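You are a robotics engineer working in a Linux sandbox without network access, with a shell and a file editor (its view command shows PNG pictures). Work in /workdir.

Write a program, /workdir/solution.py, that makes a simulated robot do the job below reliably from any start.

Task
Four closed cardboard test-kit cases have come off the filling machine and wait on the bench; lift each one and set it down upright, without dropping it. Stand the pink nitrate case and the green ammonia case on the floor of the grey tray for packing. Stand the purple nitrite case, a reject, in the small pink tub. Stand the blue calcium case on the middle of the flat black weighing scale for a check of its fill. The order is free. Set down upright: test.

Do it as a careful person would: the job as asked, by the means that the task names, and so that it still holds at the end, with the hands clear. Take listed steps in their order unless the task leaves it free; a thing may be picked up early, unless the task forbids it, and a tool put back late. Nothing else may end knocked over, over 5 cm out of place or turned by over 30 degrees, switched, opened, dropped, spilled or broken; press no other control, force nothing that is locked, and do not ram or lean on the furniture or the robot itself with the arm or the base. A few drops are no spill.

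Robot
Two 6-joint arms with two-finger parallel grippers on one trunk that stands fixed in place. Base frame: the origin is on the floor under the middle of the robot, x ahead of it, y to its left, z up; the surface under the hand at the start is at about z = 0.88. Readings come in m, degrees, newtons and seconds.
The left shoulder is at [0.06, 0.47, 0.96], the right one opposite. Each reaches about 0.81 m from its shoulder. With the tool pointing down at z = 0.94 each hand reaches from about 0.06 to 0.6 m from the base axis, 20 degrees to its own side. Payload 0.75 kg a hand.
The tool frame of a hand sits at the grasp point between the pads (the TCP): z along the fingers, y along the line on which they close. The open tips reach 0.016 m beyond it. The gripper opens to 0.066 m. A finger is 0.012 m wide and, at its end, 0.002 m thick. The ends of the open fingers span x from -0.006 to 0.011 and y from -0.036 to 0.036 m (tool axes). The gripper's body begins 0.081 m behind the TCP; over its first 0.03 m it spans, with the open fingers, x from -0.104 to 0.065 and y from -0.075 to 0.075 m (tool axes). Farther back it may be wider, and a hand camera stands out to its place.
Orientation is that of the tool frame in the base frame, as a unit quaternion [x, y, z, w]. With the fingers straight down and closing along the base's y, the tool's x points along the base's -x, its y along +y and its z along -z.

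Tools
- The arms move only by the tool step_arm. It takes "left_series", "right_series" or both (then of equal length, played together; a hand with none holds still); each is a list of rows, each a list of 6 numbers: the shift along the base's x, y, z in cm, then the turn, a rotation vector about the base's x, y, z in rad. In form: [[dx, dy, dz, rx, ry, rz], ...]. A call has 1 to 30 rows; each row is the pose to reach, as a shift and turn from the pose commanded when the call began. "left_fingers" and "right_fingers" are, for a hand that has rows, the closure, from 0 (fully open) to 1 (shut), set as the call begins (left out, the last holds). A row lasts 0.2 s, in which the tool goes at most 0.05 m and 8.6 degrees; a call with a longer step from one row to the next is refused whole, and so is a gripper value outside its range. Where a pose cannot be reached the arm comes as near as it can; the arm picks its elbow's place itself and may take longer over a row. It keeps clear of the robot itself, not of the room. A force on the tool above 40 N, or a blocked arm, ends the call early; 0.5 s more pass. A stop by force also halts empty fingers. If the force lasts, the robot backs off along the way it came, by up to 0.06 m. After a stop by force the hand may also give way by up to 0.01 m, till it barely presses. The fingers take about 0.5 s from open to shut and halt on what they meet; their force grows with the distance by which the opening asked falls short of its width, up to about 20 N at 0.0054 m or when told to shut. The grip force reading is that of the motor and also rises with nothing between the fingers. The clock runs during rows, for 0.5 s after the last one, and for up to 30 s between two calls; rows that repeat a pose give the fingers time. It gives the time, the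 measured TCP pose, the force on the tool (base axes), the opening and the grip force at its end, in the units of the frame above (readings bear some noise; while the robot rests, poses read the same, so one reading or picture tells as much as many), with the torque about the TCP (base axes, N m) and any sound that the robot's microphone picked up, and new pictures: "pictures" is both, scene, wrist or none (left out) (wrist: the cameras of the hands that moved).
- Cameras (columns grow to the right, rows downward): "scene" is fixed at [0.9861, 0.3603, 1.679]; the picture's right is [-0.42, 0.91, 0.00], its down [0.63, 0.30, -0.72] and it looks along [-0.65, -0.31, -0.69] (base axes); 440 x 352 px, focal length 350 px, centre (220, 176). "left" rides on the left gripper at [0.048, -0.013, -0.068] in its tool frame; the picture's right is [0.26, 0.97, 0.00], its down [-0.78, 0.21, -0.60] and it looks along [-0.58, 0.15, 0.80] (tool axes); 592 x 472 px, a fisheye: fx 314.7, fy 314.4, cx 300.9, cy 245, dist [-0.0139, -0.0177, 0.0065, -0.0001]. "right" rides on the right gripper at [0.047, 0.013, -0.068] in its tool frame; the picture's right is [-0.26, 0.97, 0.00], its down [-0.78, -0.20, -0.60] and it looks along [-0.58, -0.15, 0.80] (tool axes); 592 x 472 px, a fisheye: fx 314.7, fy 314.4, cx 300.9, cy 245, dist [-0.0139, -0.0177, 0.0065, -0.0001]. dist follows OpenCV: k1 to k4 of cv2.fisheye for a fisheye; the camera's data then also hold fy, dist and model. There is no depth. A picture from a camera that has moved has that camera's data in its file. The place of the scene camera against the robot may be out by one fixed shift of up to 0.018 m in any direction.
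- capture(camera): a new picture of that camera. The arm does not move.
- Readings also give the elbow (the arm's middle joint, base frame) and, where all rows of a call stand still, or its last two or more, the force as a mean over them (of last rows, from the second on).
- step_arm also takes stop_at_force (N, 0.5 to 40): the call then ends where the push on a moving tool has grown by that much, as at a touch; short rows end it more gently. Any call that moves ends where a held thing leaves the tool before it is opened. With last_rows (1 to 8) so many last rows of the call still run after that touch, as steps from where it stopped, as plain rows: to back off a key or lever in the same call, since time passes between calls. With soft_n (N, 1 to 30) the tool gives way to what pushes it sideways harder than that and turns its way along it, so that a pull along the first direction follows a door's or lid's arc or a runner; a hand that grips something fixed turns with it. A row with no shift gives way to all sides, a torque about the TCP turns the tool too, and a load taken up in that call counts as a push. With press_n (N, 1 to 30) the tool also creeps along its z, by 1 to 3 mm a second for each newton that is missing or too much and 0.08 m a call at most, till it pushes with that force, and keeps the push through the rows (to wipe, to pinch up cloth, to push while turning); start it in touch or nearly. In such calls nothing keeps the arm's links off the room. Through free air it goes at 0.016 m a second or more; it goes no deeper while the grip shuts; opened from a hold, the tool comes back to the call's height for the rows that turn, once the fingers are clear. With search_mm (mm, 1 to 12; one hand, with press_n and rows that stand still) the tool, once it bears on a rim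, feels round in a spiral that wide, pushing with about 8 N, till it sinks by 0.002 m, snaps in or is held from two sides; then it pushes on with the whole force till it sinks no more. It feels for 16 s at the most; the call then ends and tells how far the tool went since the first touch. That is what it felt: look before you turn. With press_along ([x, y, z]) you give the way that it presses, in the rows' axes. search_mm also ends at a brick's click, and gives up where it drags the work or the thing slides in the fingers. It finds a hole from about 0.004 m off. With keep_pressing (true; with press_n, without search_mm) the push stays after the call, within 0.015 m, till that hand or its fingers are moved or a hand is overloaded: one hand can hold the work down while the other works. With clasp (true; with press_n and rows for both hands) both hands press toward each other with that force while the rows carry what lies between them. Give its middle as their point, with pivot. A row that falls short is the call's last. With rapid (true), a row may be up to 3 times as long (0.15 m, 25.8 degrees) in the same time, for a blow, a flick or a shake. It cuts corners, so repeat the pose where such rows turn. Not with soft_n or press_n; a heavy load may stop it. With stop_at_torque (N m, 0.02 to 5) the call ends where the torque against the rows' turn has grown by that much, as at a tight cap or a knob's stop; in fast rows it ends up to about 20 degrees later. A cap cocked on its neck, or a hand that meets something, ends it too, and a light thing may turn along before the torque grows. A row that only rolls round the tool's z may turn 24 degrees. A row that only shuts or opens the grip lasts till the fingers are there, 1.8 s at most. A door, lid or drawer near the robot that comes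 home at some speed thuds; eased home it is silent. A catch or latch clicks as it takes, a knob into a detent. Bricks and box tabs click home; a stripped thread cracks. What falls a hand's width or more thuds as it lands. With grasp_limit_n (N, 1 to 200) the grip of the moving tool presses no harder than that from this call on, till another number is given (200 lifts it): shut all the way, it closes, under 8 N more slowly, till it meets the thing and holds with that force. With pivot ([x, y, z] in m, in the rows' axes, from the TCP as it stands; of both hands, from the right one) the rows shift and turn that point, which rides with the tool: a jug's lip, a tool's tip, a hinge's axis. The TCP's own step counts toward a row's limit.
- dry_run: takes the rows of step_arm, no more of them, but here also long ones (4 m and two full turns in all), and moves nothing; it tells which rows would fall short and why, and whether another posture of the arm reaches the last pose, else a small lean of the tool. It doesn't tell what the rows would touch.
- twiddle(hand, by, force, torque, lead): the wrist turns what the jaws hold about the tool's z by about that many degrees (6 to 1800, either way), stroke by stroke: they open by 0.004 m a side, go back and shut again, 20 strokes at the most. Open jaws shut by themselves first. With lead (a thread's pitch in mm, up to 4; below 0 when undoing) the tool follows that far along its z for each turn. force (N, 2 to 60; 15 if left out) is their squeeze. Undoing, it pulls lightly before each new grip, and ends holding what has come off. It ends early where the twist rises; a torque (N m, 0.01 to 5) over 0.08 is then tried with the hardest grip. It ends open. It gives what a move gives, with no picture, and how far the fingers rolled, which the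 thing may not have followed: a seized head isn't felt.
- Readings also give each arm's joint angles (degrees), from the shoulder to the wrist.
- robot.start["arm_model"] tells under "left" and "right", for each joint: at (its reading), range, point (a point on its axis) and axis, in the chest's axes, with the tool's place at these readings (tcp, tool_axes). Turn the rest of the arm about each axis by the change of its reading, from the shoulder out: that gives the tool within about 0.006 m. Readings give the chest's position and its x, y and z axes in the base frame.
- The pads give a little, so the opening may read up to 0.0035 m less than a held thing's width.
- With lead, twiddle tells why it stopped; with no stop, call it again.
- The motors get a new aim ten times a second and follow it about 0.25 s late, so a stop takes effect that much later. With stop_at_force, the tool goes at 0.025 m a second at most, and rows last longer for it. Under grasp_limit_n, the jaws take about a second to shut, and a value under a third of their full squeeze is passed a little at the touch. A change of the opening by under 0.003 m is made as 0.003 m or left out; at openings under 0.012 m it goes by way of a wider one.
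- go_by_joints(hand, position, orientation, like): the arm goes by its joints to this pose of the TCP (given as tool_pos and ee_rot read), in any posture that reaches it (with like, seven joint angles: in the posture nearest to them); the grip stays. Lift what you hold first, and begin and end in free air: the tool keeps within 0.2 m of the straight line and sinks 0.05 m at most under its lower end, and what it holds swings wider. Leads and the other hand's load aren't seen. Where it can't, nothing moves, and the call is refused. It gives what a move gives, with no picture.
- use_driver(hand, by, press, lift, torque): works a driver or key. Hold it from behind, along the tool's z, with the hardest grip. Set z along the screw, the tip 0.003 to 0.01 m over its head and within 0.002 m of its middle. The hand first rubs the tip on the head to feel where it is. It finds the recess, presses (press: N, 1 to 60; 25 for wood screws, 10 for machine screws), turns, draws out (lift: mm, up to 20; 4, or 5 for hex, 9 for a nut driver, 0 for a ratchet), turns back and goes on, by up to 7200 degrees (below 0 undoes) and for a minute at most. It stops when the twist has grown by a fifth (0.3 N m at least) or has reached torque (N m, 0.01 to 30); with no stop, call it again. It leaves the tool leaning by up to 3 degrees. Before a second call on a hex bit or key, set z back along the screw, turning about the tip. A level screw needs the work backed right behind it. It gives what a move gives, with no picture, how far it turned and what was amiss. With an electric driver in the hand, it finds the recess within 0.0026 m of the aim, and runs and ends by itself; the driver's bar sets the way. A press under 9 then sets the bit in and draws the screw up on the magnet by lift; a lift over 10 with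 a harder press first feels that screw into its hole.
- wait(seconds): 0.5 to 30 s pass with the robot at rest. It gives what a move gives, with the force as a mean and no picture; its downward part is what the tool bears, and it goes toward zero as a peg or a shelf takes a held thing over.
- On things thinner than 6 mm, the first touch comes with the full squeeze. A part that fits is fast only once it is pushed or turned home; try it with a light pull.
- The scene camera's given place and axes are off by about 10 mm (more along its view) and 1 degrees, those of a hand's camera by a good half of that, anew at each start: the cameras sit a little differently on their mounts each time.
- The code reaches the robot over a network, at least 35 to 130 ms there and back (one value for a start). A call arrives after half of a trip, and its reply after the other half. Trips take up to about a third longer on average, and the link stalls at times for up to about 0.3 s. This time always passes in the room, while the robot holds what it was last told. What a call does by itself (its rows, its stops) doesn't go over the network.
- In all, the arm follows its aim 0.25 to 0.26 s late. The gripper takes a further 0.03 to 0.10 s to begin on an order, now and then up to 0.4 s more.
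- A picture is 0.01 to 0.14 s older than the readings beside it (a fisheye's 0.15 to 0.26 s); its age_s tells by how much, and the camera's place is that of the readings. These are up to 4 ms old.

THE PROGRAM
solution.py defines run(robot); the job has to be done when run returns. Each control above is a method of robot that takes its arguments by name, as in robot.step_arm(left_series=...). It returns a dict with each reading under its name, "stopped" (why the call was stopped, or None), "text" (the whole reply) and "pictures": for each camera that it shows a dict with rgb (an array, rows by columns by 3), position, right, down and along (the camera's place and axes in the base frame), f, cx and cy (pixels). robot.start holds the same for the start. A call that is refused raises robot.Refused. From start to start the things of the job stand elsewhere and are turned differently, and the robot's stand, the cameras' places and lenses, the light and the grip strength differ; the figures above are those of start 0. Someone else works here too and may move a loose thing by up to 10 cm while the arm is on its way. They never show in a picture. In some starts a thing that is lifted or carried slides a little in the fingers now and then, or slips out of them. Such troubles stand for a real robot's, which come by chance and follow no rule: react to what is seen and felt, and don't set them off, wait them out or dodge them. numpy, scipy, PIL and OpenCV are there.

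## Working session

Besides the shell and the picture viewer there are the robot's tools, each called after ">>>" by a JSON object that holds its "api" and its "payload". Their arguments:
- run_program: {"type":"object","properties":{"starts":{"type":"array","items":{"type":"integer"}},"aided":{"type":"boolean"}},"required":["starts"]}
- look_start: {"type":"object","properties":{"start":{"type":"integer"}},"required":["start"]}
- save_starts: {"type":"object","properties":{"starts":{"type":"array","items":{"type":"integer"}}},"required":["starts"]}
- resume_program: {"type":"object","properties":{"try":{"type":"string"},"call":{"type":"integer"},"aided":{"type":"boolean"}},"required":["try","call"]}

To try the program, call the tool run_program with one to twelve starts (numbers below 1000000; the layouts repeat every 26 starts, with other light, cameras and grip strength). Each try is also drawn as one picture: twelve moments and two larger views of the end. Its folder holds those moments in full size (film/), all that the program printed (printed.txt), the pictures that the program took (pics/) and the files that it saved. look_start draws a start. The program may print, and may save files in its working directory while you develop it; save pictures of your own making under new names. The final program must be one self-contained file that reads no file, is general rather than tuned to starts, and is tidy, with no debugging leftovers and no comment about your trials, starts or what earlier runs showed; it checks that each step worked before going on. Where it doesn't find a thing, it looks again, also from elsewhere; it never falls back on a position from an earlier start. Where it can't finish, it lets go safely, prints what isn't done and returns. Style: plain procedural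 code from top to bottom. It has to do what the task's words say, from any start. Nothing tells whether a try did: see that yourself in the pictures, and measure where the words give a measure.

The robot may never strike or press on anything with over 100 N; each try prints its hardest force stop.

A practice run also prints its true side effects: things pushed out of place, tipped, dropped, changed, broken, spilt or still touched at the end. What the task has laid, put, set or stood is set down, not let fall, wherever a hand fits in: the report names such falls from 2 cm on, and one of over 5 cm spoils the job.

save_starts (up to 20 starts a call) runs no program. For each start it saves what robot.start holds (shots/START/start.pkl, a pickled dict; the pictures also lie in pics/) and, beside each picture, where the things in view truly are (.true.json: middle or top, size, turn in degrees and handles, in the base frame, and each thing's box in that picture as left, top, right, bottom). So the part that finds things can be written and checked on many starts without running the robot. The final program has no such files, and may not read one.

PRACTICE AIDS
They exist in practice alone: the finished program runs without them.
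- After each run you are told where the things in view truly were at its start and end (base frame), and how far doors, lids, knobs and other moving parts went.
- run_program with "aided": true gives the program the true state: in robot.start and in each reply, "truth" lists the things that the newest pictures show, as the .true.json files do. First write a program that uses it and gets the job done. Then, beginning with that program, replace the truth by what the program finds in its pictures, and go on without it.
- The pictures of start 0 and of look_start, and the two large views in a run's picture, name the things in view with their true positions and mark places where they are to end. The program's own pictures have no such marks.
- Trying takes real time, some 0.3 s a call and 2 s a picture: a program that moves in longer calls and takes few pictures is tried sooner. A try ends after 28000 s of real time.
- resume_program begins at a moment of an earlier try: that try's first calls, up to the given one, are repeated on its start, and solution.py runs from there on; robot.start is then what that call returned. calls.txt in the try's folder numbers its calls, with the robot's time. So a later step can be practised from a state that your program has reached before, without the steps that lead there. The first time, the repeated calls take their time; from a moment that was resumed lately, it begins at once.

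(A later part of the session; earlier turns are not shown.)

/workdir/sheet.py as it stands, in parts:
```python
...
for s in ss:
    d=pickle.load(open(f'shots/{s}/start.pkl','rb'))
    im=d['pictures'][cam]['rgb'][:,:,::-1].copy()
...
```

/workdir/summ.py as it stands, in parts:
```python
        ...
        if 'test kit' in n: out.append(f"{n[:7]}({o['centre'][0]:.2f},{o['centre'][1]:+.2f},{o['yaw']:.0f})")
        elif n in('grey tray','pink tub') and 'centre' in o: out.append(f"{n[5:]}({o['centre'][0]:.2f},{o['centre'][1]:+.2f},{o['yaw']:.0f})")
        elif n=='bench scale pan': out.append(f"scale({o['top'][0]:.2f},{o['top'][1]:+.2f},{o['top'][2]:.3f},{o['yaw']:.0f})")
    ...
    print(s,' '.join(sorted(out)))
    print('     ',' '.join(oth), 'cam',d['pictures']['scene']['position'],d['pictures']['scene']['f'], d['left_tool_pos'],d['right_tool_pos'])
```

```bash
cd /workdir; cat > dev/show.py <<'E'
import pickle,sys,numpy as np,cv2
def grid(ims,n=3,out='tmp/sheet.png'):
    h=max(i.shape[0] for i in ims); w=max(i.shape[1] for i in ims)
    ims=[np.pad(i,((0,h-i.shape[0]),(0,w-i.shape[1]),(0,0))) for i in ims]
    while len(ims)%n: ims.append(ims[0]*0)
    cv2.imwrite(out,np.vstack([np.hstack(ims[i:i+n]) for i in range(0,len(ims),n)]))
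E
python3 - <<'E'
import sys; sys.path.insert(0,'dev')
from show import *
L=pickle.load(open('runs/003_start0/log.pkl','rb'))
for t,r in L[-5:]:
    print(t,[k for k in r if not k.startswith(('left_','right_'))]); 
print(L[-4][1]['text'][:300]); print(L[-4][1]['text'][-400:])
ims=[]
for t,r in L[1:]:
    for c,p in r['pictures'].items():
        ims.append(p['rgb'][:,:,::-1].copy())
print(len(ims))
grid([ims[i] for i in (0,1,3,6,7,9,12,15,16)])
grid(ims[-4:],2,'tmp/s1.png')
E
```

```text
g ['stopped', 'text', 'clock', "left joints allow a turn about the tool's z of", 'chest position', 'chest axes', 'truth', 'pictures']
g ['stopped', 'text', 'clock', 'right hand out of reach, approached as far as the arm can', "right joints allow a turn about the tool's z of", 'chest position', 'chest axes', 'truth', 'pictures']
g ['stopped', 'text', 'taken', 'truth', 'pictures']
g ['stopped', 'text', 'clock', 'right hand out of reach, approached as far as the arm can', "right joints allow a turn about the tool's z of", 'chest position', 'chest axes', 'truth', 'pictures']
g ['stopped', 'text', 'taken', 'truth', 'pictures']
clock: 94.3
left_tool_pos: [0.3292, 0.1415, 1.218]
left_ee_rot: [0.649, 0.656, -0.276, 0.269]
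left_wrist_force: [-8.0, 6.9, -8.7]
left_ft_torque: [0.21, 0.06, -0.01]
left_width: 0.066
left_gripper_force: 0.1
left_joint angles: [34.6, -2.9, 0.0, 74.2, 36.5, 81.3, -51.4]
left_elbow: [0.0961, 0.4449, 1
 [50.7, 35.3, 0.0, 20.1, -0.4, 125.1, 23.3]
right_elbow: [0.2, -0.2981, 1.171]
right hand out of reach, approached as far as the arm can: row 5 (row 5: joint 5 at its end (1 is at the shoulder); short by 0.003 m and 3.0 degrees)
right joints allow a turn about the tool's z of: [150.0, -190.0]
chest position: [-0.0001, -0.0002, 0.9601]
chest axes: [[1.0, 0.0, 0.0], [0.0, 1.0, 0.0], [0.0, 0.0, 1.0]]
22
```

View /workdir/tmp/sheet.png

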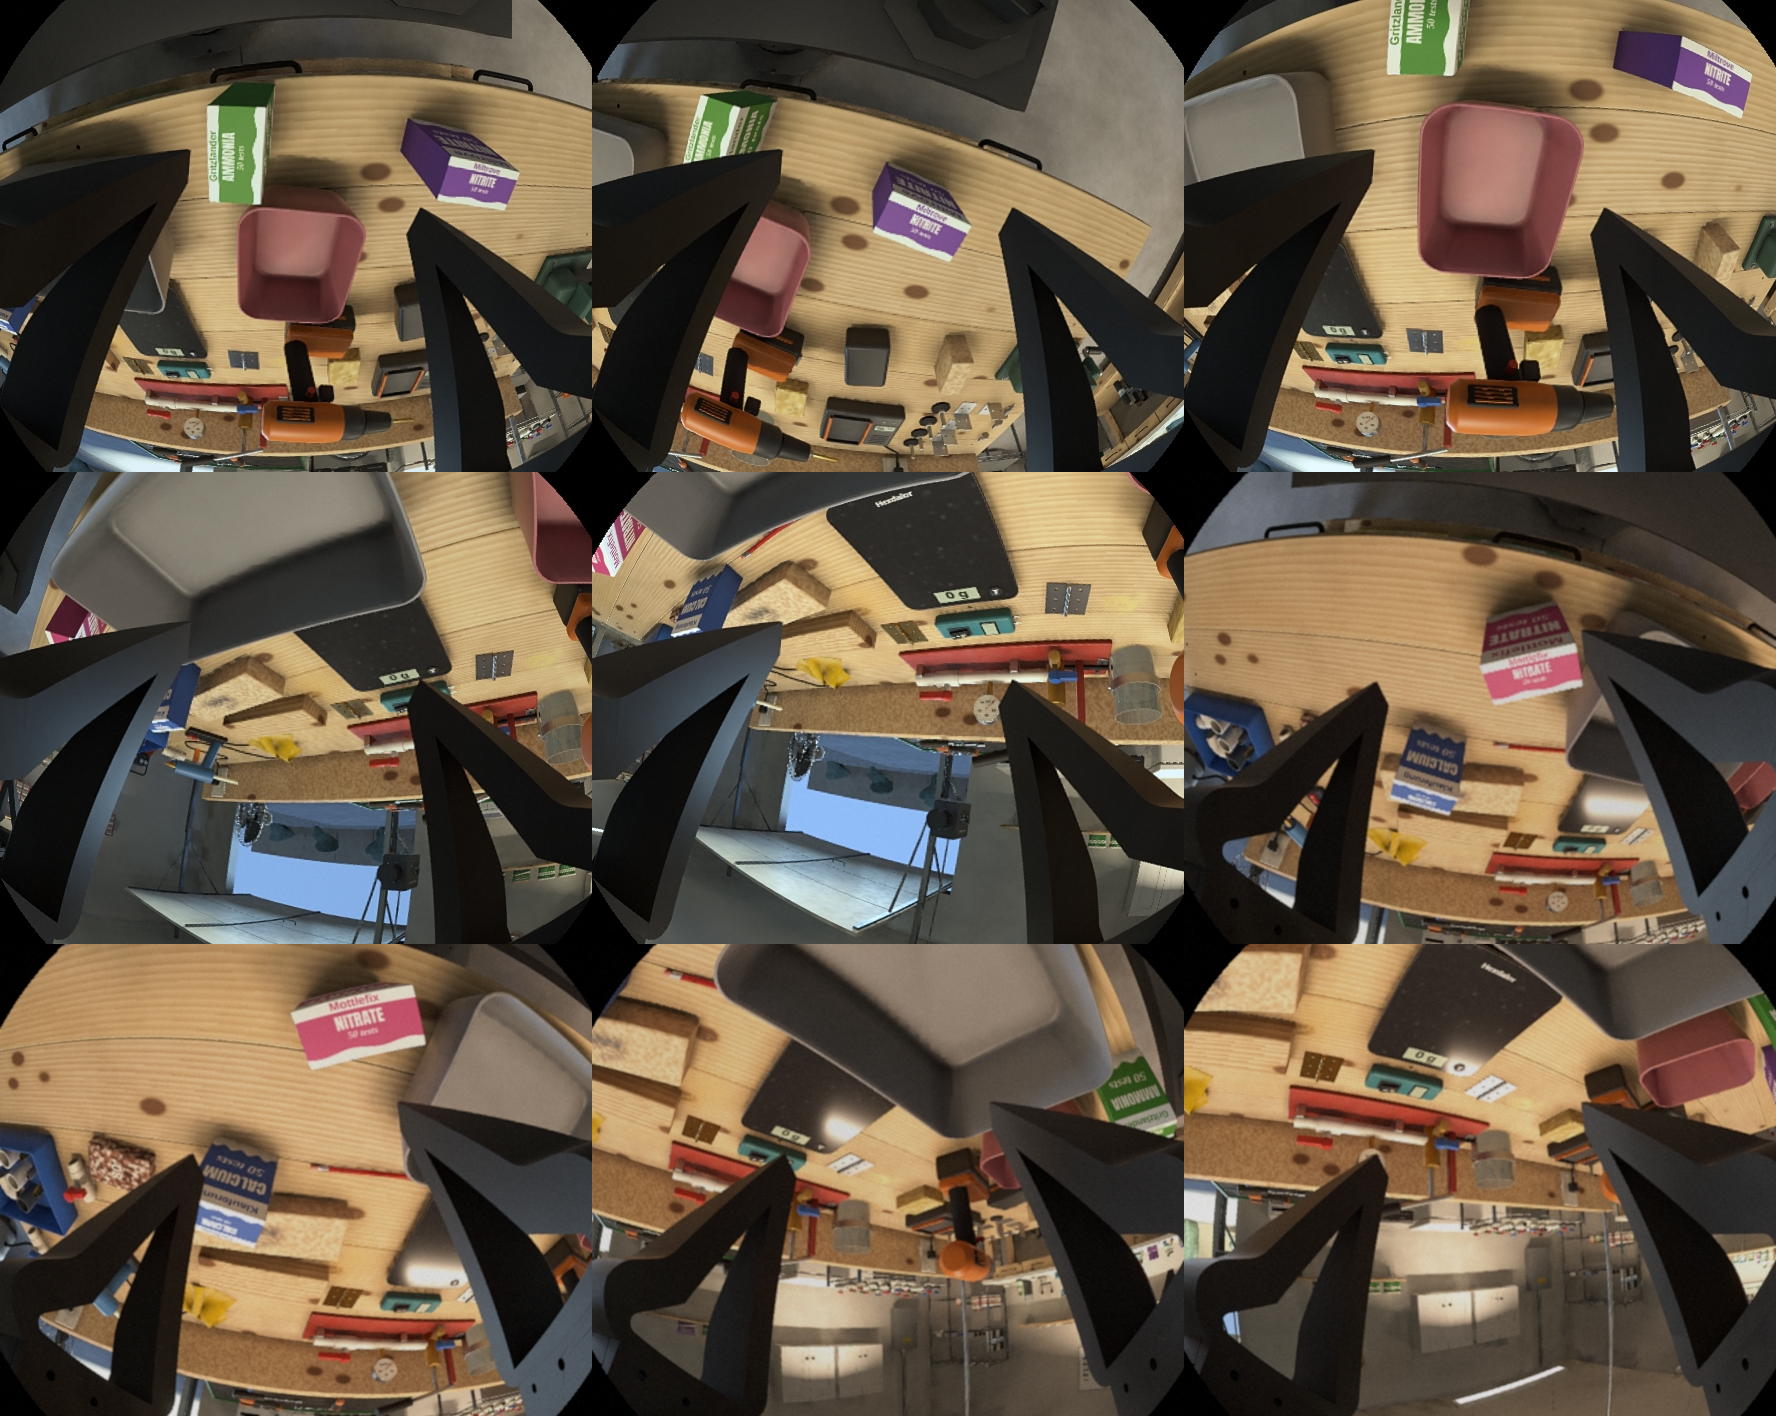

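View /workdir/tmp/s1.png

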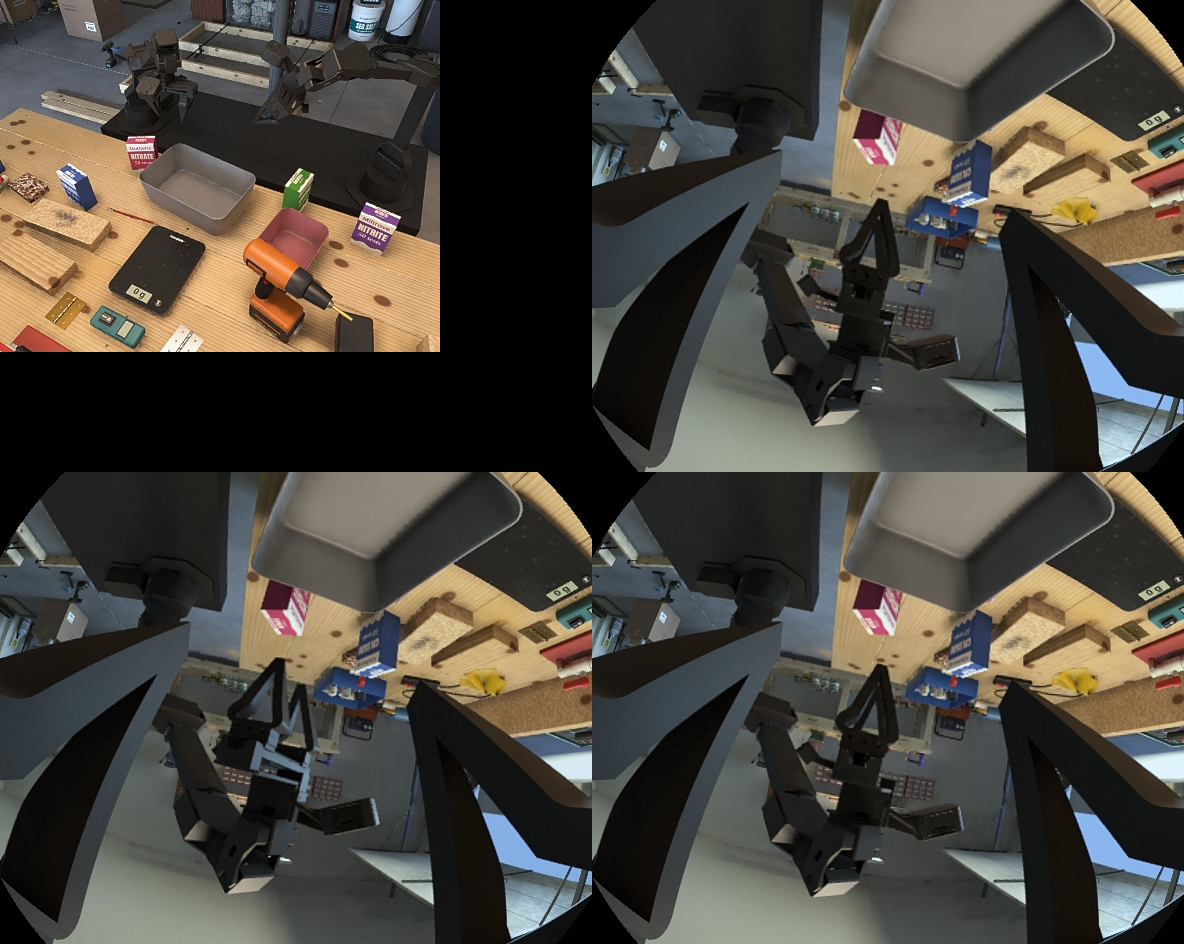

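```bash
cd /workdir; cat > dev/cam.py <<'E'
import numpy as np, cv2
from scipy.spatial.transform import Rotation as Rot
def axes(p):
    u,_,v=np.linalg.svd(np.array([p['right'],p['down'],p['along']]).T); return u@v
def proj_c(p,X):
    if 'dist' in p:
        r=np.hypot(X[...,0],X[...,1])+1e-12; t=np.arctan2(r,X[...,2]); k=p['dist']; t2=t*t
        s=t*(1+t2*(k[0]+t2*(k[1]+t2*(k[2]+t2*k[3]))))/r
        return np.stack([p['cx']+p['f']*s*X[...,0],p['cy']+p['fy']*s*X[...,1]],-1)
    return np.stack([p['cx']+p['f']*X[...,0]/X[...,2],p['cy']+p['f']*X[...,1]/X[...,2]],-1)
def proj(p,X): return proj_c(p,(np.asarray(X)-p['position'])@axes(p))
def ray_c(p,uv):
    uv=np.asarray(uv,float)
    a=(uv[...,0]-p['cx'])/p['f']; b=(uv[...,1]-p['cy'])/p.get('fy',p['f'])
    if 'dist' in p:
        d=np.hypot(a,b)+1e-12; t=d.copy(); k=p['dist']
        for _ in range(6):
            t2=t*t; t=d/(1+t2*(k[0]+t2*(k[1]+t2*(k[2]+t2*k[3]))))
        return np.stack([np.sin(t)*a/d,np.sin(t)*b/d,np.cos(t)],-1)
    v=np.stack([a,b,np.ones_like(a)],-1); return v/np.linalg.norm(v,axis=-1,keepdims=True)
E
python3 - <<'E'
import sys; sys.path.insert(0,'dev')
from show import *
from cam import *
L=pickle.load(open('runs/003_start0/log.pkl','rb'))
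r=L[-5][1]; p=r['pictures']['left']
P=np.array(r['right_tool_pos']); R=Rot.from_quat(r['right_ee_rot']).as_matrix()
xs=np.arange(-0.14,0.14,0.0004); zs=np.arange(-0.24,0.04,0.0004)
ims=[]
for y in (0.0,):
    X=np.stack(np.broadcast_arrays(xs[None],y,zs[:,None]),-1)@R.T+P
    uv=proj(p,X).astype(np.float32)
    im=cv2.remap(p['rgb'][:,:,::-1].copy(),uv[...,0],uv[...,1],cv2.INTER_CUBIC)
    im=(255*(im/255.)**0.55).astype(np.uint8)
    for v in np.arange(-0.14,0.14,0.02):
        c=int((v+0.14)/0.0004); cv2.line(im,(c,0),(c,8),(0,255,255)); cv2.putText(im,f'{v*1000:.0f}',(c-10,20),0,0.35,(0,255,255))
    for v in np.arange(-0.24,0.04,0.02):
        c=int((v+0.24)/0.0004); cv2.line(im,(0,c),(8,c),(0,255,255)); cv2.putText(im,f'{v*1000:.0f}',(10,c+3),0,0.35,(0,255,255))
    cv2.drawMarker(im,(350,600),(0,0,255))
    ims.append(im)
grid(ims,1)
for t,r in L[1:]:
    for c in ('left','right'):
        if c in r['pictures'] and c+'_tool_pos' in r:
            p=r['pictures'][c];P=np.array(r[c+'_tool_pos']); R=Rot.from_quat(r[c+'_ee_rot']).as_matrix()
            print(c,np.round((p['position']-P)@R,4),np.round(R.T@axes(p),3).T.tolist(),p['age_s'])
E
```

```text
left [ 0.0464 -0.0135 -0.0684] [[0.256, 0.967, -0.001], [-0.777, 0.205, -0.595], [-0.575, 0.154, 0.804]] 0.241
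left [ 0.0467 -0.0138 -0.0686] [[0.256, 0.967, -0.002], [-0.777, 0.204, -0.596], [-0.576, 0.154, 0.803]] 0.216
left [ 0.0459 -0.0128 -0.0685] [[0.255, 0.967, -0.001], [-0.776, 0.204, -0.597], [-0.577, 0.153, 0.802]] 0.244
left [ 0.0463 -0.0134 -0.0686] [[0.257, 0.966, -0.001], [-0.776, 0.206, -0.596], [-0.576, 0.154, 0.803]] 0.24
left [ 0.0478 -0.0143 -0.0684] [[0.255, 0.967, -0.002], [-0.776, 0.204, -0.597], [-0.577, 0.154, 0.802]] 0.221
left [ 0.0464 -0.0125 -0.068 ] [[0.256, 0.967, -0.001], [-0.777, 0.205, -0.596], [-0.576, 0.153, 0.803]] 0.239
left [ 0.0461 -0.0129 -0.0672] [[0.256, 0.967, -0.0], [-0.775, 0.205, -0.597], [-0.577, 0.153, 0.802]] 0.244
left [ 0.0458 -0.013  -0.0672] [[0.255, 0.967, 0.0], [-0.776, 0.205, -0.597], [-0.577, 0.152, 0.803]] 0.23
left [ 0.0463 -0.0134 -0.0684] [[0.256, 0.967, -0.001], [-0.777, 0.205, -0.596], [-0.576, 0.153, 0.803]] 0.234
right [ 0.0478  0.0122 -0.0681] [[-0.255, 0.967, -0.001], [-0.776, -0.206, -0.596], [-0.577, -0.151, 0.803]] 0.22
right [ 0.0475  0.0122 -0.0682] [[-0.255, 0.967, -0.001], [-0.777, -0.205, -0.596], [-0.576, -0.152, 0.803]] 0.228
right [ 0.0477  0.0123 -0.0679] [[-0.256, 0.967, 0.0], [-0.775, -0.206, -0.597], [-0.577, -0.153, 0.802]] 0.209
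right [ 0.0475  0.0124 -0.0682] [[-0.256, 0.967, -0.001], [-0.776, -0.206, -0.596], [-0.576, -0.152, 0.803]] 0.226
right [ 0.0475  0.0123 -0.068 ] [[-0.256, 0.967, -0.002], [-0.776, -0.206, -0.596], [-0.577, -0.151, 0.803]] 0.23
right [ 0.0478  0.0129 -0.0681] [[-0.257, 0.967, 0.0], [-0.775, -0.206, -0.597], [-0.577, -0.154, 0.802]] 0.237
right [ 0.0474  0.0124 -0.068 ] [[-0.256, 0.967, 0.0], [-0.776, -0.205, -0.597], [-0.577, -0.153, 0.802]] 0.209
right [ 0.0476  0.0121 -0.0679] [[-0.256, 0.967, -0.001], [-0.775, -0.206, -0.597], [-0.577, -0.153, 0.802]] 0.218
right [ 0.0474  0.0124 -0.0681] [[-0.256, 0.967, 0.0], [-0.776, -0.205, -0.597], [-0.577, -0.153, 0.802]] 0.232
left [ 0.0462 -0.0119 -0.0674] [[0.256, 0.967, -0.002], [-0.776, 0.205, -0.597], [-0.576, 0.154, 0.803]] 0.23
```

View /workdir/tmp/sheet.png

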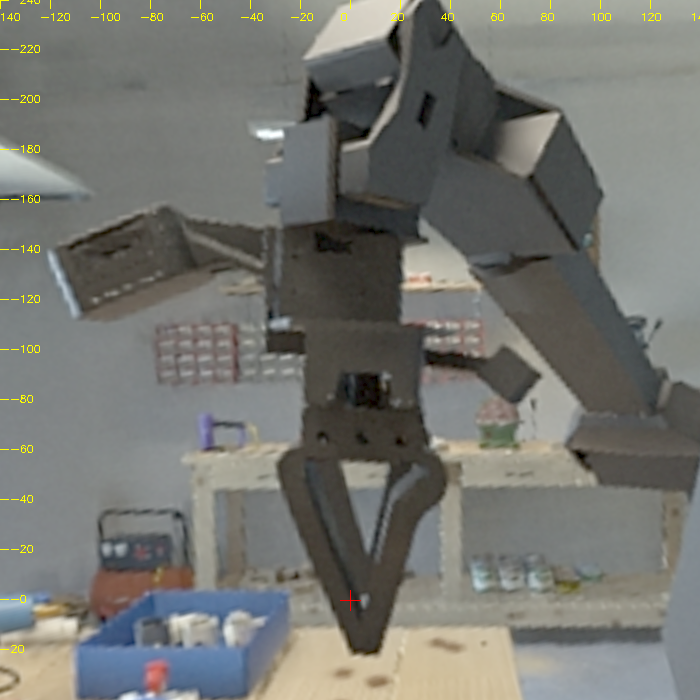

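```bash
cd /workdir; cat >> dev/show.py <<'E'
from cam import *
import json
def Rz(a): return Rot.from_rotvec([0,0,a]).as_matrix()
def box_edges(size):
    s=np.array(size)/2; E=[]
    for ax in range(3):
        for a in(-1,1):
            for b in(-1,1):
                v=np.zeros((12,3)); v[:,ax]=np.linspace(-1,1,12); v[:,(ax+1)%3]=a; v[:,(ax+2)%3]=b; E.append(v*s)
    return E
def truth(s):
    T={}
    for c in('scene','left','right'):
        for o in json.load(open(f'shots/{s%26}/pics/000_{c}.true.json'))['things']:
            if 'size' in o and 'centre' in o: T[o['name']]=o
            if o['name']=='bench scale pan' : T['bench scale']={'centre':[o['top'][0]+0.018,o['top'][1],0.889],'size':[.17,.22,.018],'yaw':90.}
    return T
def draw(im,p,pts,col=(0,255,255),sc=1):
    uv=(proj(p,pts)+0.5)*sc-0.5
    if np.abs(uv).max()<5000: cv2.polylines(im,[np.round(uv*16).astype(np.int32)],False,col,1,cv2.LINE_AA,4)
def draw_truth(im,p,T,sc=1):
    for n,o in T.items():
        if any(k in n for k in('kit','tray','tub','scale')):
            for e in box_edges(o['size']): draw(im,p,e@Rz(np.radians(o['yaw'])).T+o['centre'],sc=sc)
E
python3 - <<'E'
import sys; sys.path.insert(0,'dev')
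from show import *
L=pickle.load(open('runs/003_start0/log.pkl','rb'))
ps=[p for t,r in L[1:] for c,p in r['pictures'].items()]
ims=[]
for i in (0,3,4,7,9,16):
    p=ps[i]; im=p['rgb'][:,:,::-1].copy(); draw_truth(im,p,truth(0)); ims.append(im)
grid(ims)
E
```

```text
(no output)
```

View /workdir/tmp/sheet.png

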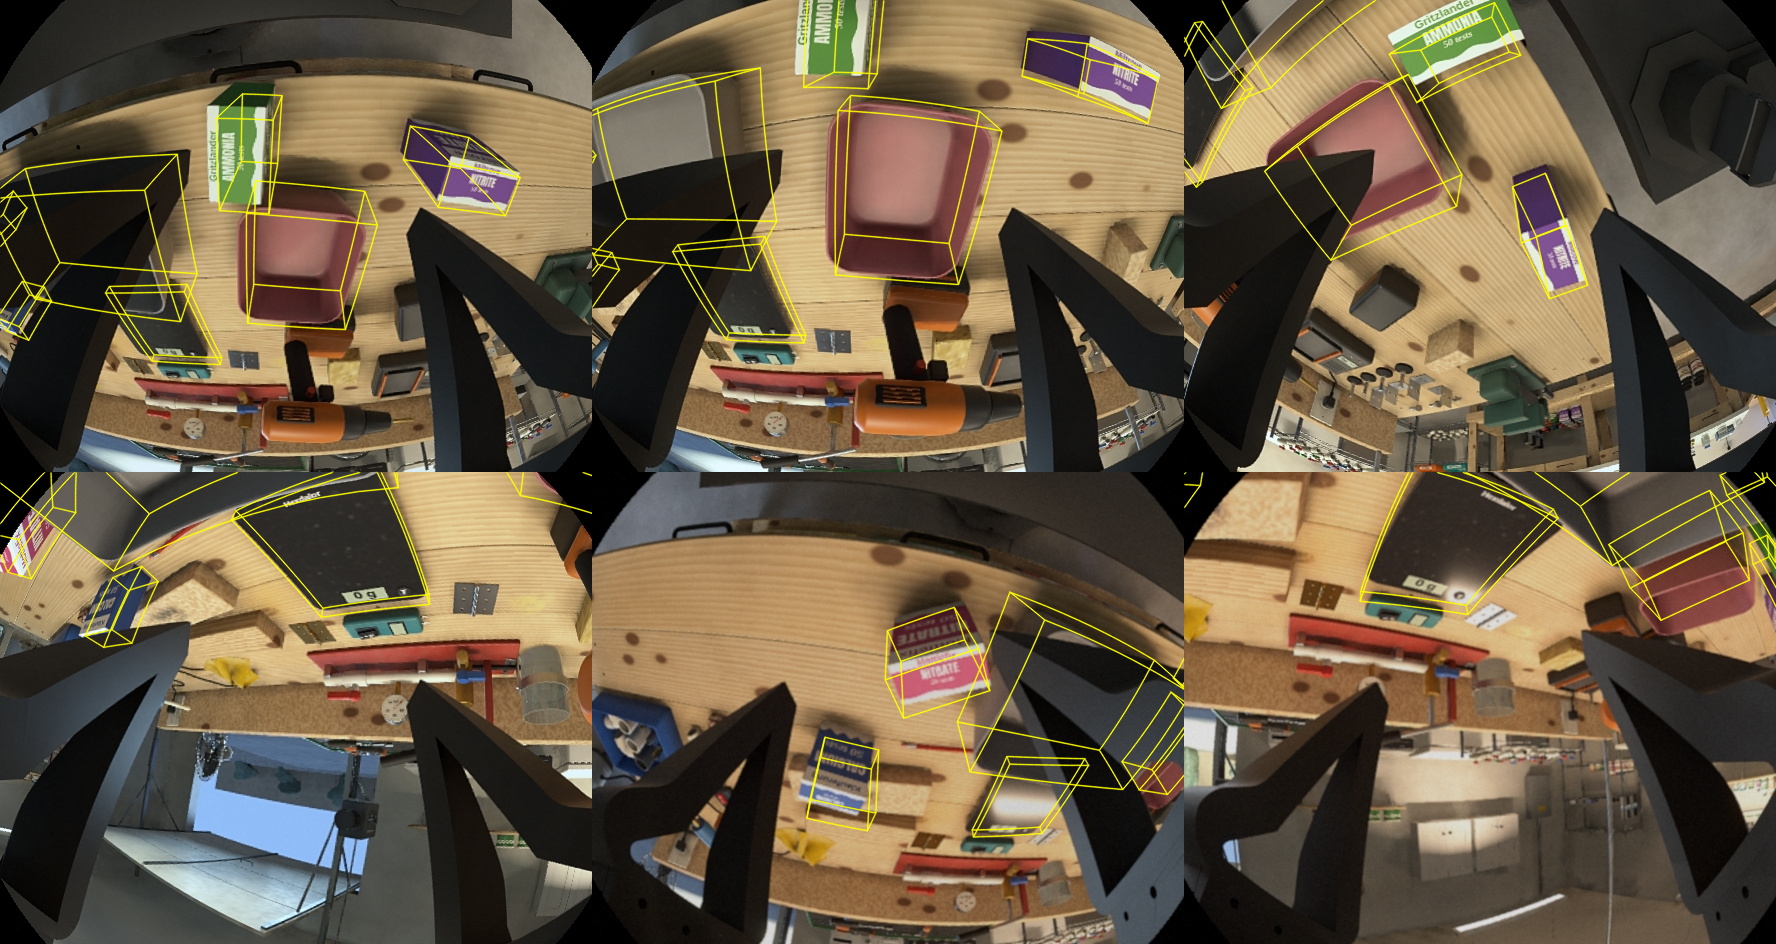

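```bash
cd /workdir; python3 -c "import matplotlib; print(matplotlib.__version__)"; python3 - <<'E'
import sys; sys.path.insert(0,'dev')
from show import *
names={'nitrate test kit':(180,60,255),'ammonia test kit':(0,200,0),'nitrite test kit':(255,0,160),'calcium test kit':(255,120,0),'pink tub':(120,120,255),'grey tray':(200,200,200),'bench scale':(0,255,255),'drill driver':(0,128,255),'wood':(90,160,200)}
out=[]
for cams in (('scene',),('left','right')):
  can=np.zeros((760,760,3),np.float32)
  for s in range(40):
    d=pickle.load(open(f'shots/{s}/start.pkl','rb')); T=truth(s)
    for c in cams:
        p=d['pictures'][c]; rgb=cv2.GaussianBlur(p['rgb'].astype(np.float32),(0,0),0.8)+4
        H,W=rgb.shape[:2]
        lab=np.full((H,W),-1,int)
        tab=np.array([[x,y,0.88] for x in np.linspace(.28,.58,8) for y in np.linspace(-.45,.5,12)])
        m=np.zeros((H,W),np.uint8); cv2.fillConvexPoly(m,cv2.convexHull(proj(p,tab).astype(np.int32)),1); lab[m>0]=8
        for n in sorted([n for n in names if n in T],key=lambda n:-np.linalg.norm(T[n]['centre']-p['position'])):
            o=T[n]; pts=np.vstack(box_edges(o['size']))@Rz(np.radians(o['yaw'])).T+o['centre']
            m=np.zeros((H,W),np.uint8); cv2.fillConvexPoly(m,cv2.convexHull(proj(p,pts).astype(np.int32)),1)
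            k=np.ones((9,9) if c=='scene' else (35,35),np.uint8)
            lab[cv2.dilate(m,k)>0]=-1; lab[cv2.erode(m,k)>0]=list(names).index(n)
        if c!='scene': lab[rgb.max(2)<60]=-1
        a=np.log(rgb[...,0]/rgb[...,1]); b=np.log(rgb[...,2]/rgb[...,1])
        for i,n in enumerate(names):
            idx=np.flatnonzero(lab==i)
            if len(idx)==0: continue
            idx=np.random.choice(idx,min(len(idx),150))
            u=np.clip((a.flat[idx]+1.6)*200,0,759).astype(int); v=np.clip((1.7-b.flat[idx])*200,0,759).astype(int)
            can[v,u]=names[n]
  can=can.astype(np.uint8)
  for v in np.arange(-1.5,2.1,0.5):
    cv2.putText(can,f'{v}',(int((v+1.6)*200)-8,755),0,0.4,(255,255,255)); cv2.putText(can,f'{v}',(2,int((1.7-v)*200)+4),0,0.4,(255,255,255))
  cv2.drawMarker(can,(320,340),(255,255,255),markerSize=10)
  out.append(can)
grid(out,2)
def rect(o): 
    s=np.array(o['size'][:2])/2; t=np.linspace(-1,1,40)
    P=np.vstack([np.c_[t,t*0+1],np.c_[t,t*0-1],np.c_[t*0+1,t],np.c_[t*0-1,t]])*s
    return P@Rz(np.radians(o['yaw']))[:2,:2].T+o['centre'][:2]
for s in range(26):
    T=truth(s); row=[]
    for n in list(names)[:4]:
        ds=[(np.linalg.norm(rect(T[n])[:,None]-rect(T[m])[None],axis=2).min(),m) for m in list(names)[:6] if m!=n]
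        dd,m=min(ds); row.append(f'{n[:7]}-{m[:7]} {dd*1000:3.0f}')
    print(s,' | '.join(row))
E
```

```text
0 nitrate-grey tr  34 | ammonia-pink tu  25 | nitrite-pink tu  65 | calcium-grey tr 128
1 nitrate-calcium  30 | ammonia-grey tr  27 | nitrite-pink tu  64 | calcium-nitrate  30
2 nitrate-calcium  55 | ammonia-pink tu  43 | nitrite-ammonia  60 | calcium-nitrate  55
3 nitrate-grey tr  47 | ammonia-grey tr  30 | nitrite-pink tu  68 | calcium-nitrate  62
4 nitrate-calcium 166 | ammonia-pink tu  39 | nitrite-pink tu  60 | calcium-grey tr  66
5 nitrate-calcium 110 | ammonia-pink tu  17 | nitrite-pink tu  17 | calcium-grey tr  49
6 nitrate-calcium  29 | ammonia-pink tu  20 | nitrite-pink tu 120 | calcium-nitrate  29
7 nitrate-grey tr  18 | ammonia-pink tu  15 | nitrite-pink tu  55 | calcium-nitrate  87
8 nitrate-calcium  47 | ammonia-pink tu  38 | nitrite-pink tu  41 | calcium-nitrate  47
9 nitrate-calcium  57 | ammonia-nitrite  24 | nitrite-ammonia  24 | calcium-grey tr  48
10 nitrate-calcium 105 | ammonia-pink tu  42 | nitrite-pink tu  48 | calcium-grey tr  26
11 nitrate-calcium  78 | ammonia-grey tr  18 | nitrite-pink tu  45 | calcium-nitrate  78
12 nitrate-grey tr  46 | ammonia-pink tu  37 | nitrite-pink tu  61 | calcium-nitrate 166
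13 nitrate-calcium  43 | ammonia-nitrite  32 | nitrite-ammonia  32 | calcium-grey tr  19
14 nitrate-calcium  28 | ammonia-pink tu  23 | nitrite-pink tu  76 | calcium-nitrate  28
15 nitrate-grey tr  55 | ammonia-pink tu  26 | nitrite-pink tu  66 | calcium-nitrate  55
16 nitrate-calcium  78 | ammonia-pink tu  39 | nitrite-ammonia  58 | calcium-nitrate  78
17 nitrate-calcium 106 | ammonia-pink tu  44 | nitrite-pink tu  91 | calcium-grey tr  31
18 nitrate-calcium  69 | ammonia-grey tr  15 | nitrite-pink tu  35 | calcium-nitrate  69
19 nitrate-grey tr  72 | ammonia-pink tu  26 | nitrite-ammonia  64 | calcium-nitrate  79
20 nitrate-grey tr  15 | ammonia-pink tu  54 | nitrite-pink tu  80 | calcium-nitrate  47
21 nitrate-calcium  59 | ammonia-pink tu  16 | nitrite-pink tu  28 | calcium-nitrate  59
22 nitrate-calcium  38 | ammonia-pink tu  15 | nitrite-ammonia  35 | calcium-nitrate  38
23 nitrate-grey tr  46 | ammonia-grey tr  36 | nitrite-pink tu  62 | calcium-nitrate  47
24 nitrate-grey tr  21 | ammonia-pink tu  30 | nitrite-pink tu  85 | calcium-nitrate  25
25 nitrate-calcium  87 | ammonia-pink tu  39 | nitrite-pink tu  29 | calcium-nitrate  87Traceback (most recent call last):
  File "<string>", line 1, in <module>
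    import matplotlib; print(matplotlib.__version__)
    ^^^^^^^^^^^^^^^^^
ModuleNotFoundError: No module named 'matplotlib'
```

View /workdir/tmp/sheet.png

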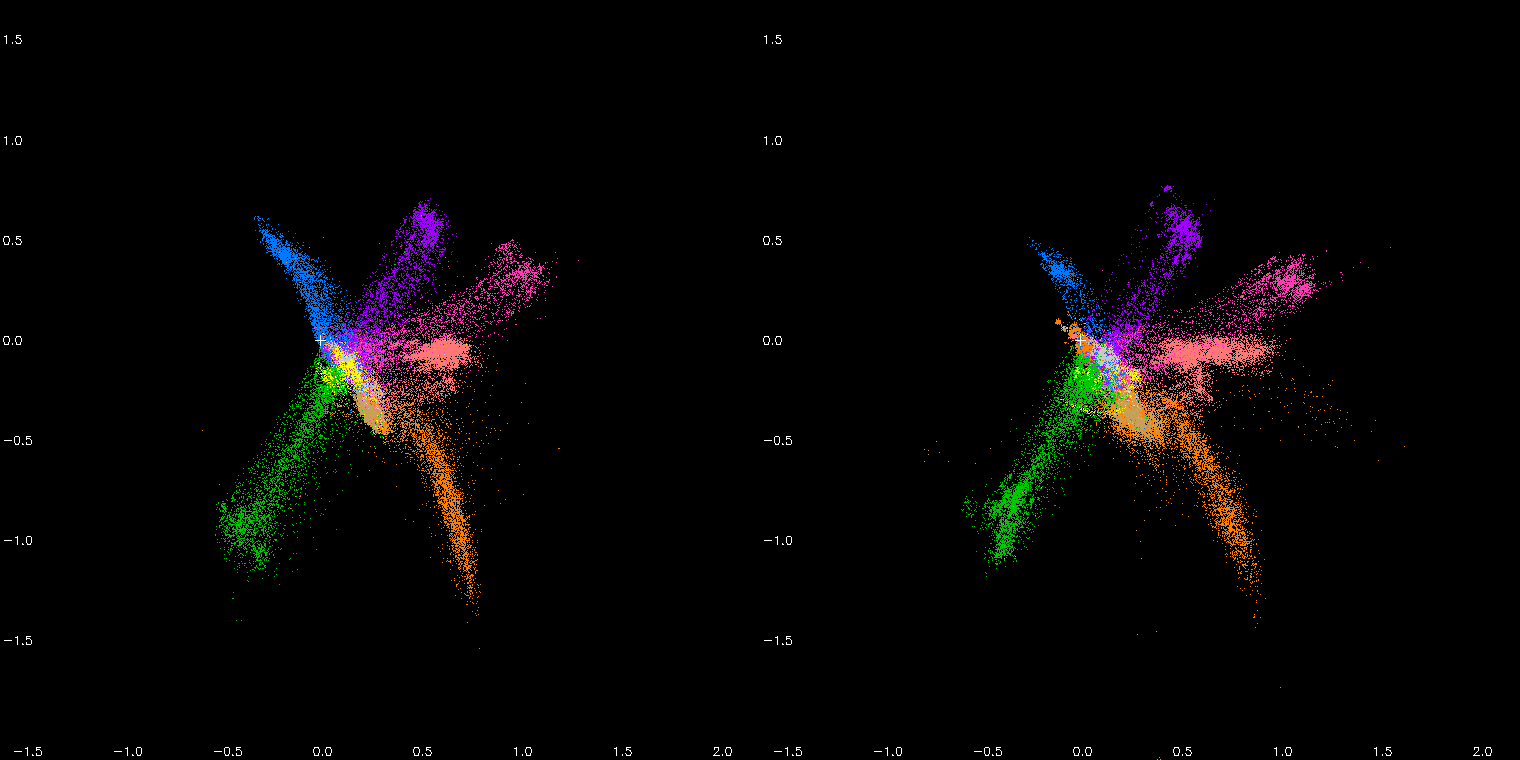

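```bash
cd /workdir; python3 - <<'E'
import sys; sys.path.insert(0,'dev')
from show import *
L=pickle.load(open('runs/003_start0/log.pkl','rb'))
ims=[]
for c in('left','right'):
    ps=[r['pictures'][c] for t,r in L[:-5] if c in r['pictures']]
    im=np.percentile(np.array([p['rgb'] for p in ps]),75,axis=0)[:,:,::-1]
    im=(255*(im/255.)**0.6).astype(np.uint8)
    sc=1.6
    im=cv2.resize(im,None,fx=sc,fy=sc,interpolation=cv2.INTER_CUBIC)
    s=1 if c=='left' else -1
    p=dict(ps[0]); p.update(position=np.array([0.0475,-0.013*s,-0.068]),right=np.array([0.256*s,0.967,0]),down=np.array([-0.776,0.205*s,-0.596]),along=np.array([-0.576,0.153*s,0.803]))
    for y in(-1,1):
        for x in (-0.006,0.006):
            draw(im,p,np.linspace([x,y*.033,0.016],[x*5,y*.033,-0.05],20),sc=sc)
        draw(im,p,np.linspace([-.006,y*.033,0.016],[.006,y*.033,0.016],20),sc=sc)
    for u in range(0,592,50): cv2.putText(im,str(u),(int(u*sc),12),0,0.4,(255,255,0)); cv2.line(im,(int(u*sc),0),(int(u*sc),6),(255,255,0))
    for u in range(0,472,50): cv2.putText(im,str(u),(8,int(u*sc)),0,0.4,(255,255,0)); cv2.line(im,(0,int(u*sc)),(6,int(u*sc)),(255,255,0))
    ims.append(im)
grid(ims,2)
E
```

```text
(no output)
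```

View /workdir/tmp/sheet.png

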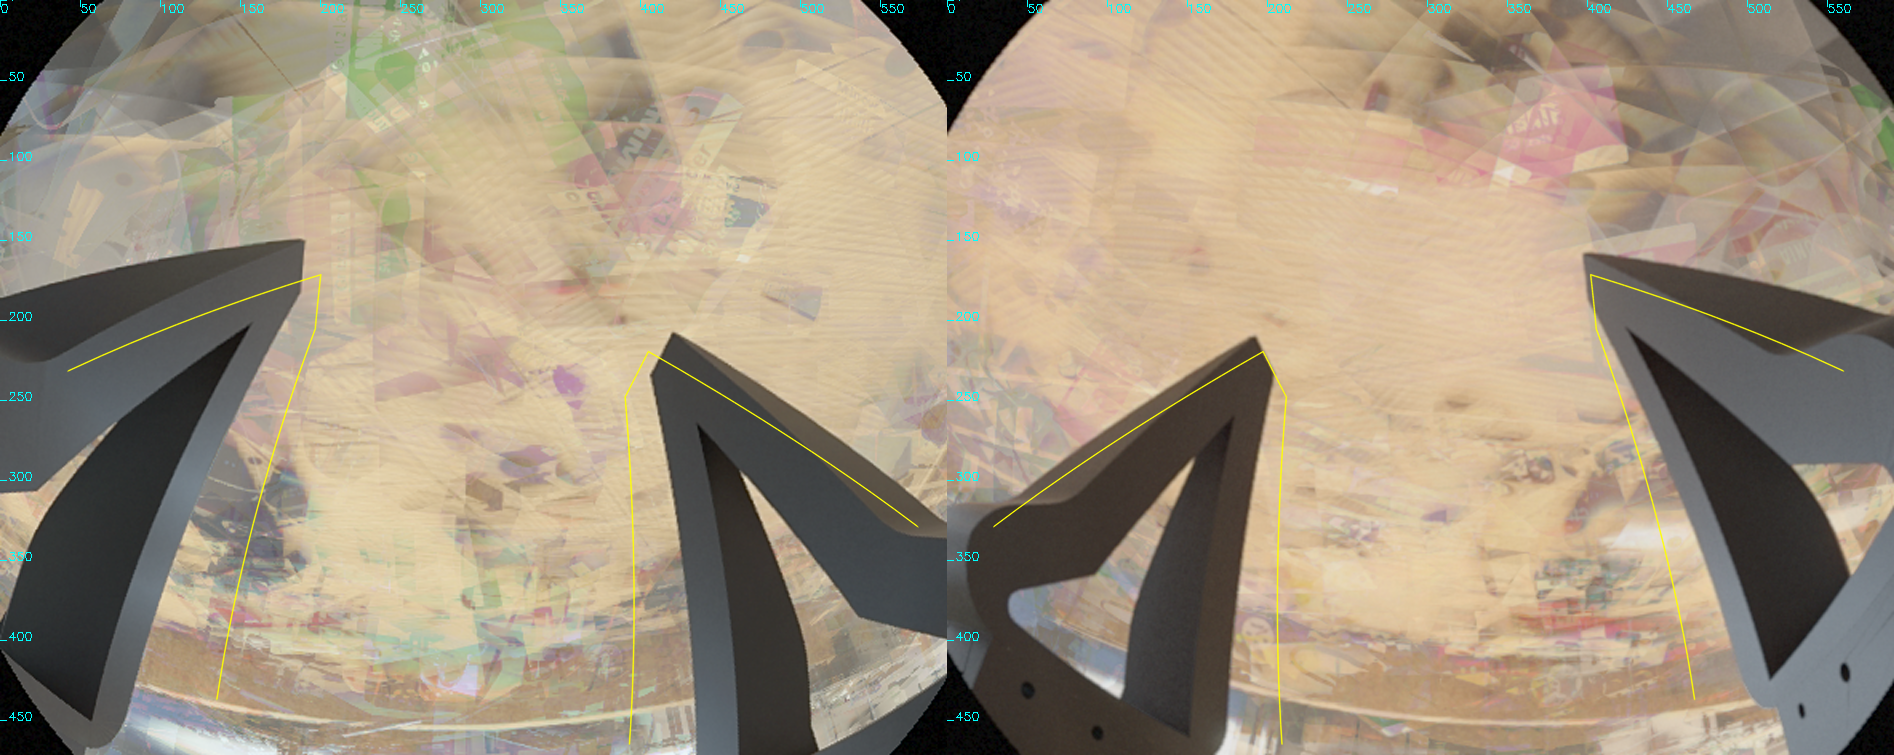

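```bash
cd /workdir; cat > dev/fingerfit.py <<'E'
import sys; sys.path.insert(0,'dev')
from show import *
from scipy.optimize import least_squares
from scipy.ndimage import map_coordinates
def nominal(c):
    s=1 if c=='left' else -1
    A=np.array([[0.256*s,0.967,0],[-0.776,0.205*s,-0.596],[-0.576,0.153*s,0.803]]).T
    u,_,v=np.linalg.svd(A); return np.array([0.0475,-0.013*s,-0.068]),u@v
def outline(m,n=(14,4,14)):
    A,B,C,D=m.reshape(4,3); P=[];T=[];I=[]
    for s in(-1,1):
        for k,(a,b) in enumerate(((A,B),(B,C),(C,D))):
            t=np.linspace(0.12,0.88,n[k])[:,None]
            P.append((a+(b-a)*t)*[1,s,1]); T.append(np.tile((b-a)*[1,s,1]/np.linalg.norm(b-a),(n[k],1))); I+= [s]*n[k]
    return np.vstack(P),np.vstack(T),np.array(I)
def pr(p,c,x,P):
    t,R=nominal(c); R=Rot.from_rotvec(x[3:]).as_matrix()@R
    return proj_c(p,(P-t-x[:3])@R)
def normals(p,c,x,P,T,I):
    uv=pr(p,c,x,P); d=pr(p,c,x,P+T*1e-4)-uv; d/=np.linalg.norm(d,axis=1,keepdims=True)
    return uv,np.c_[-d[:,1],d[:,0]]*I[:,None]
def samp(g,uv): return map_coordinates(g,[uv[...,1],uv[...,0]],order=1,mode='nearest')
def fit(p,c,m,x=None):
    g=np.log(cv2.GaussianBlur(p['rgb'].astype(np.float32)[...,0],(0,0),1)+15)
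    P,T,I=outline(m)
    if x is None:
        best=-1e9
        for dx in np.arange(-12,13,1.5):
          for dy in np.arange(-12,13,1.5):
            for dz in np.arange(-12,13,4):
                y=np.array([dx,dy,dz,0,0,0])/1000; uv,n=normals(p,c,y,P,T,I)
                sc=np.clip(samp(g,uv+5*n)-samp(g,uv-5*n),-.3,.8).sum()
                if sc>best: best,x=sc,y
    for L in(10,6,3):
        uv,n=normals(p,c,x,P,T,I); ts=np.arange(-L,L+.1,.25)
        q=uv[:,None]+ts[None,:,None]*n[:,None]
        gl=np.exp(g); e=(samp(gl,q+n[:,None])-samp(gl,q-n[:,None]))
        k=e.argmax(1); tgt=q[np.arange(len(k)),k]; w=np.clip(e.max(1)/15,0,1)
        f=lambda y: np.r_[w*((pr(p,c,y,P)-tgt)*n).sum(1),y[:3]/0.004*2,y[3:]/0.01*2]
        x=least_squares(f,x,loss='soft_l1',x_scale=1e-3).x
    return x,tgt,n,w
if __name__=='__main__':
    m=np.array([[.0175,.046,-.02],[.009,.034,.016],[-.003,.034,.016],[-.021,.035,-.04]]).ravel()
    data=[(pickle.load(open(f'shots/{s}/start.pkl','rb'))['pictures'][c],c) for s in range(40) for c in('left','right')]
    X=[None]*80
    for it in range(6):
        res=[fit(p,c,m,x) for (p,c),x in zip(data,X)]
        X=[r[0] for r in res]
        from scipy.sparse import lil_matrix
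        def f(v):
            P,_,_=outline(v[:12]); out=[]
            for i,((p,c),r) in enumerate(zip(data,res)):
                y=v[12+6*i:18+6*i]; out.append(np.r_[r[3]*((pr(p,c,y,P)-r[1])*r[2]).sum(1),y[:3]/0.004*2,y[3:]/0.01*2])
            return np.r_[np.concatenate(out),(v[2]+.02)*1e5,(v[11]+.04)*1e5,(v[5]-v[8])*1e4]
        N=64+6; sp=lil_matrix((80*N+3,12+480)); sp[:,:12]=1
        for i in range(80): sp[i*N:(i+1)*N,12+6*i:18+6*i]=1
        sol=least_squares(f,np.r_[m,np.concatenate(X)],jac_sparsity=sp,loss='soft_l1',x_scale=1e-3,max_nfev=15)
        m=sol.x[:12]; X=list(sol.x[12:].reshape(80,6))
        rr=np.abs(sol.fun[:-3].reshape(80,N)[:,:64])
        print(np.round(m.reshape(4,3)*1000,1).tolist(),'res',np.median(rr).round(2),np.sort(rr.mean(1))[-4:].round(2))
    X=np.array(X)
    for k in(0,1): print('mean',(X[k::2].mean(0)*[1e3,1e3,1e3,57,57,57]).round(2),'sd',(X[k::2].std(0)*[1e3,1e3,1e3,57,57,57]).round(2),'max',(np.abs(X[k::2]).max(0)*[1e3,1e3,1e3,57,57,57]).round(1))
    ims=[]
    for i in (0,1,4,5,9,41):
        p,c=data[i]; im=p['rgb'][:,:,::-1].copy()
        for u in pr(p,c,X[i],outline(m)[0]): cv2.circle(im,(int(round(u[0])),int(round(u[1]))),1,(0,255,0))
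        ims.append(im[100:])
    grid(ims)
E
time python3 dev/fingerfit.py
```

```text
[[20.6, 35.5, -20.1], [17.8, 27.1, -3.9], [8.2, 27.4, -3.8], [-2.9, 29.5, -40.0]] res 0.32 [0.85 0.86 0.91 1.44]
[[20.2, 36.5, -20.0], [16.9, 27.5, -1.6], [8.6, 27.2, -2.3], [-4.8, 30.6, -40.0]] res 0.2 [0.52 0.55 0.57 0.72]
[[19.8, 37.8, -20.0], [15.7, 28.2, 1.1], [7.3, 27.9, 0.7], [-7.3, 31.8, -40.0]] res 0.21 [0.43 0.43 0.49 0.51]
[[19.7, 38.1, -20.0], [15.6, 28.3, 1.4], [7.2, 28.0, 0.9], [-7.6, 32.0, -40.0]] res 0.23 [0.43 0.44 0.48 0.48]
[[19.7, 38.1, -20.0], [15.6, 28.3, 1.4], [7.2, 28.0, 1.0], [-7.6, 32.0, -40.0]] res 0.23 [0.43 0.44 0.48 0.48]
[[19.7, 38.1, -20.0], [15.6, 28.3, 1.4], [7.2, 28.0, 1.0], [-7.6, 32.0, -40.0]] res 0.23 [0.43 0.45 0.47 0.48]
mean [ 0.08  3.33 -0.56 -0.05 -0.05 -0.1 ] sd [3.35 2.61 3.94 0.21 0.16 0.82] max [7.6 8.5 8.7 0.6 0.4 3. ]
mean [ 0.07 -4.06  0.01  0.01  0.06 -0.48] sd [3.84 3.7  3.91 0.2  0.17 0.85] max [ 8.8 15.9 11.9  0.7  0.4  2.1]
real	0m31.867s
user	0m31.779s
sys	0m0.220s
```

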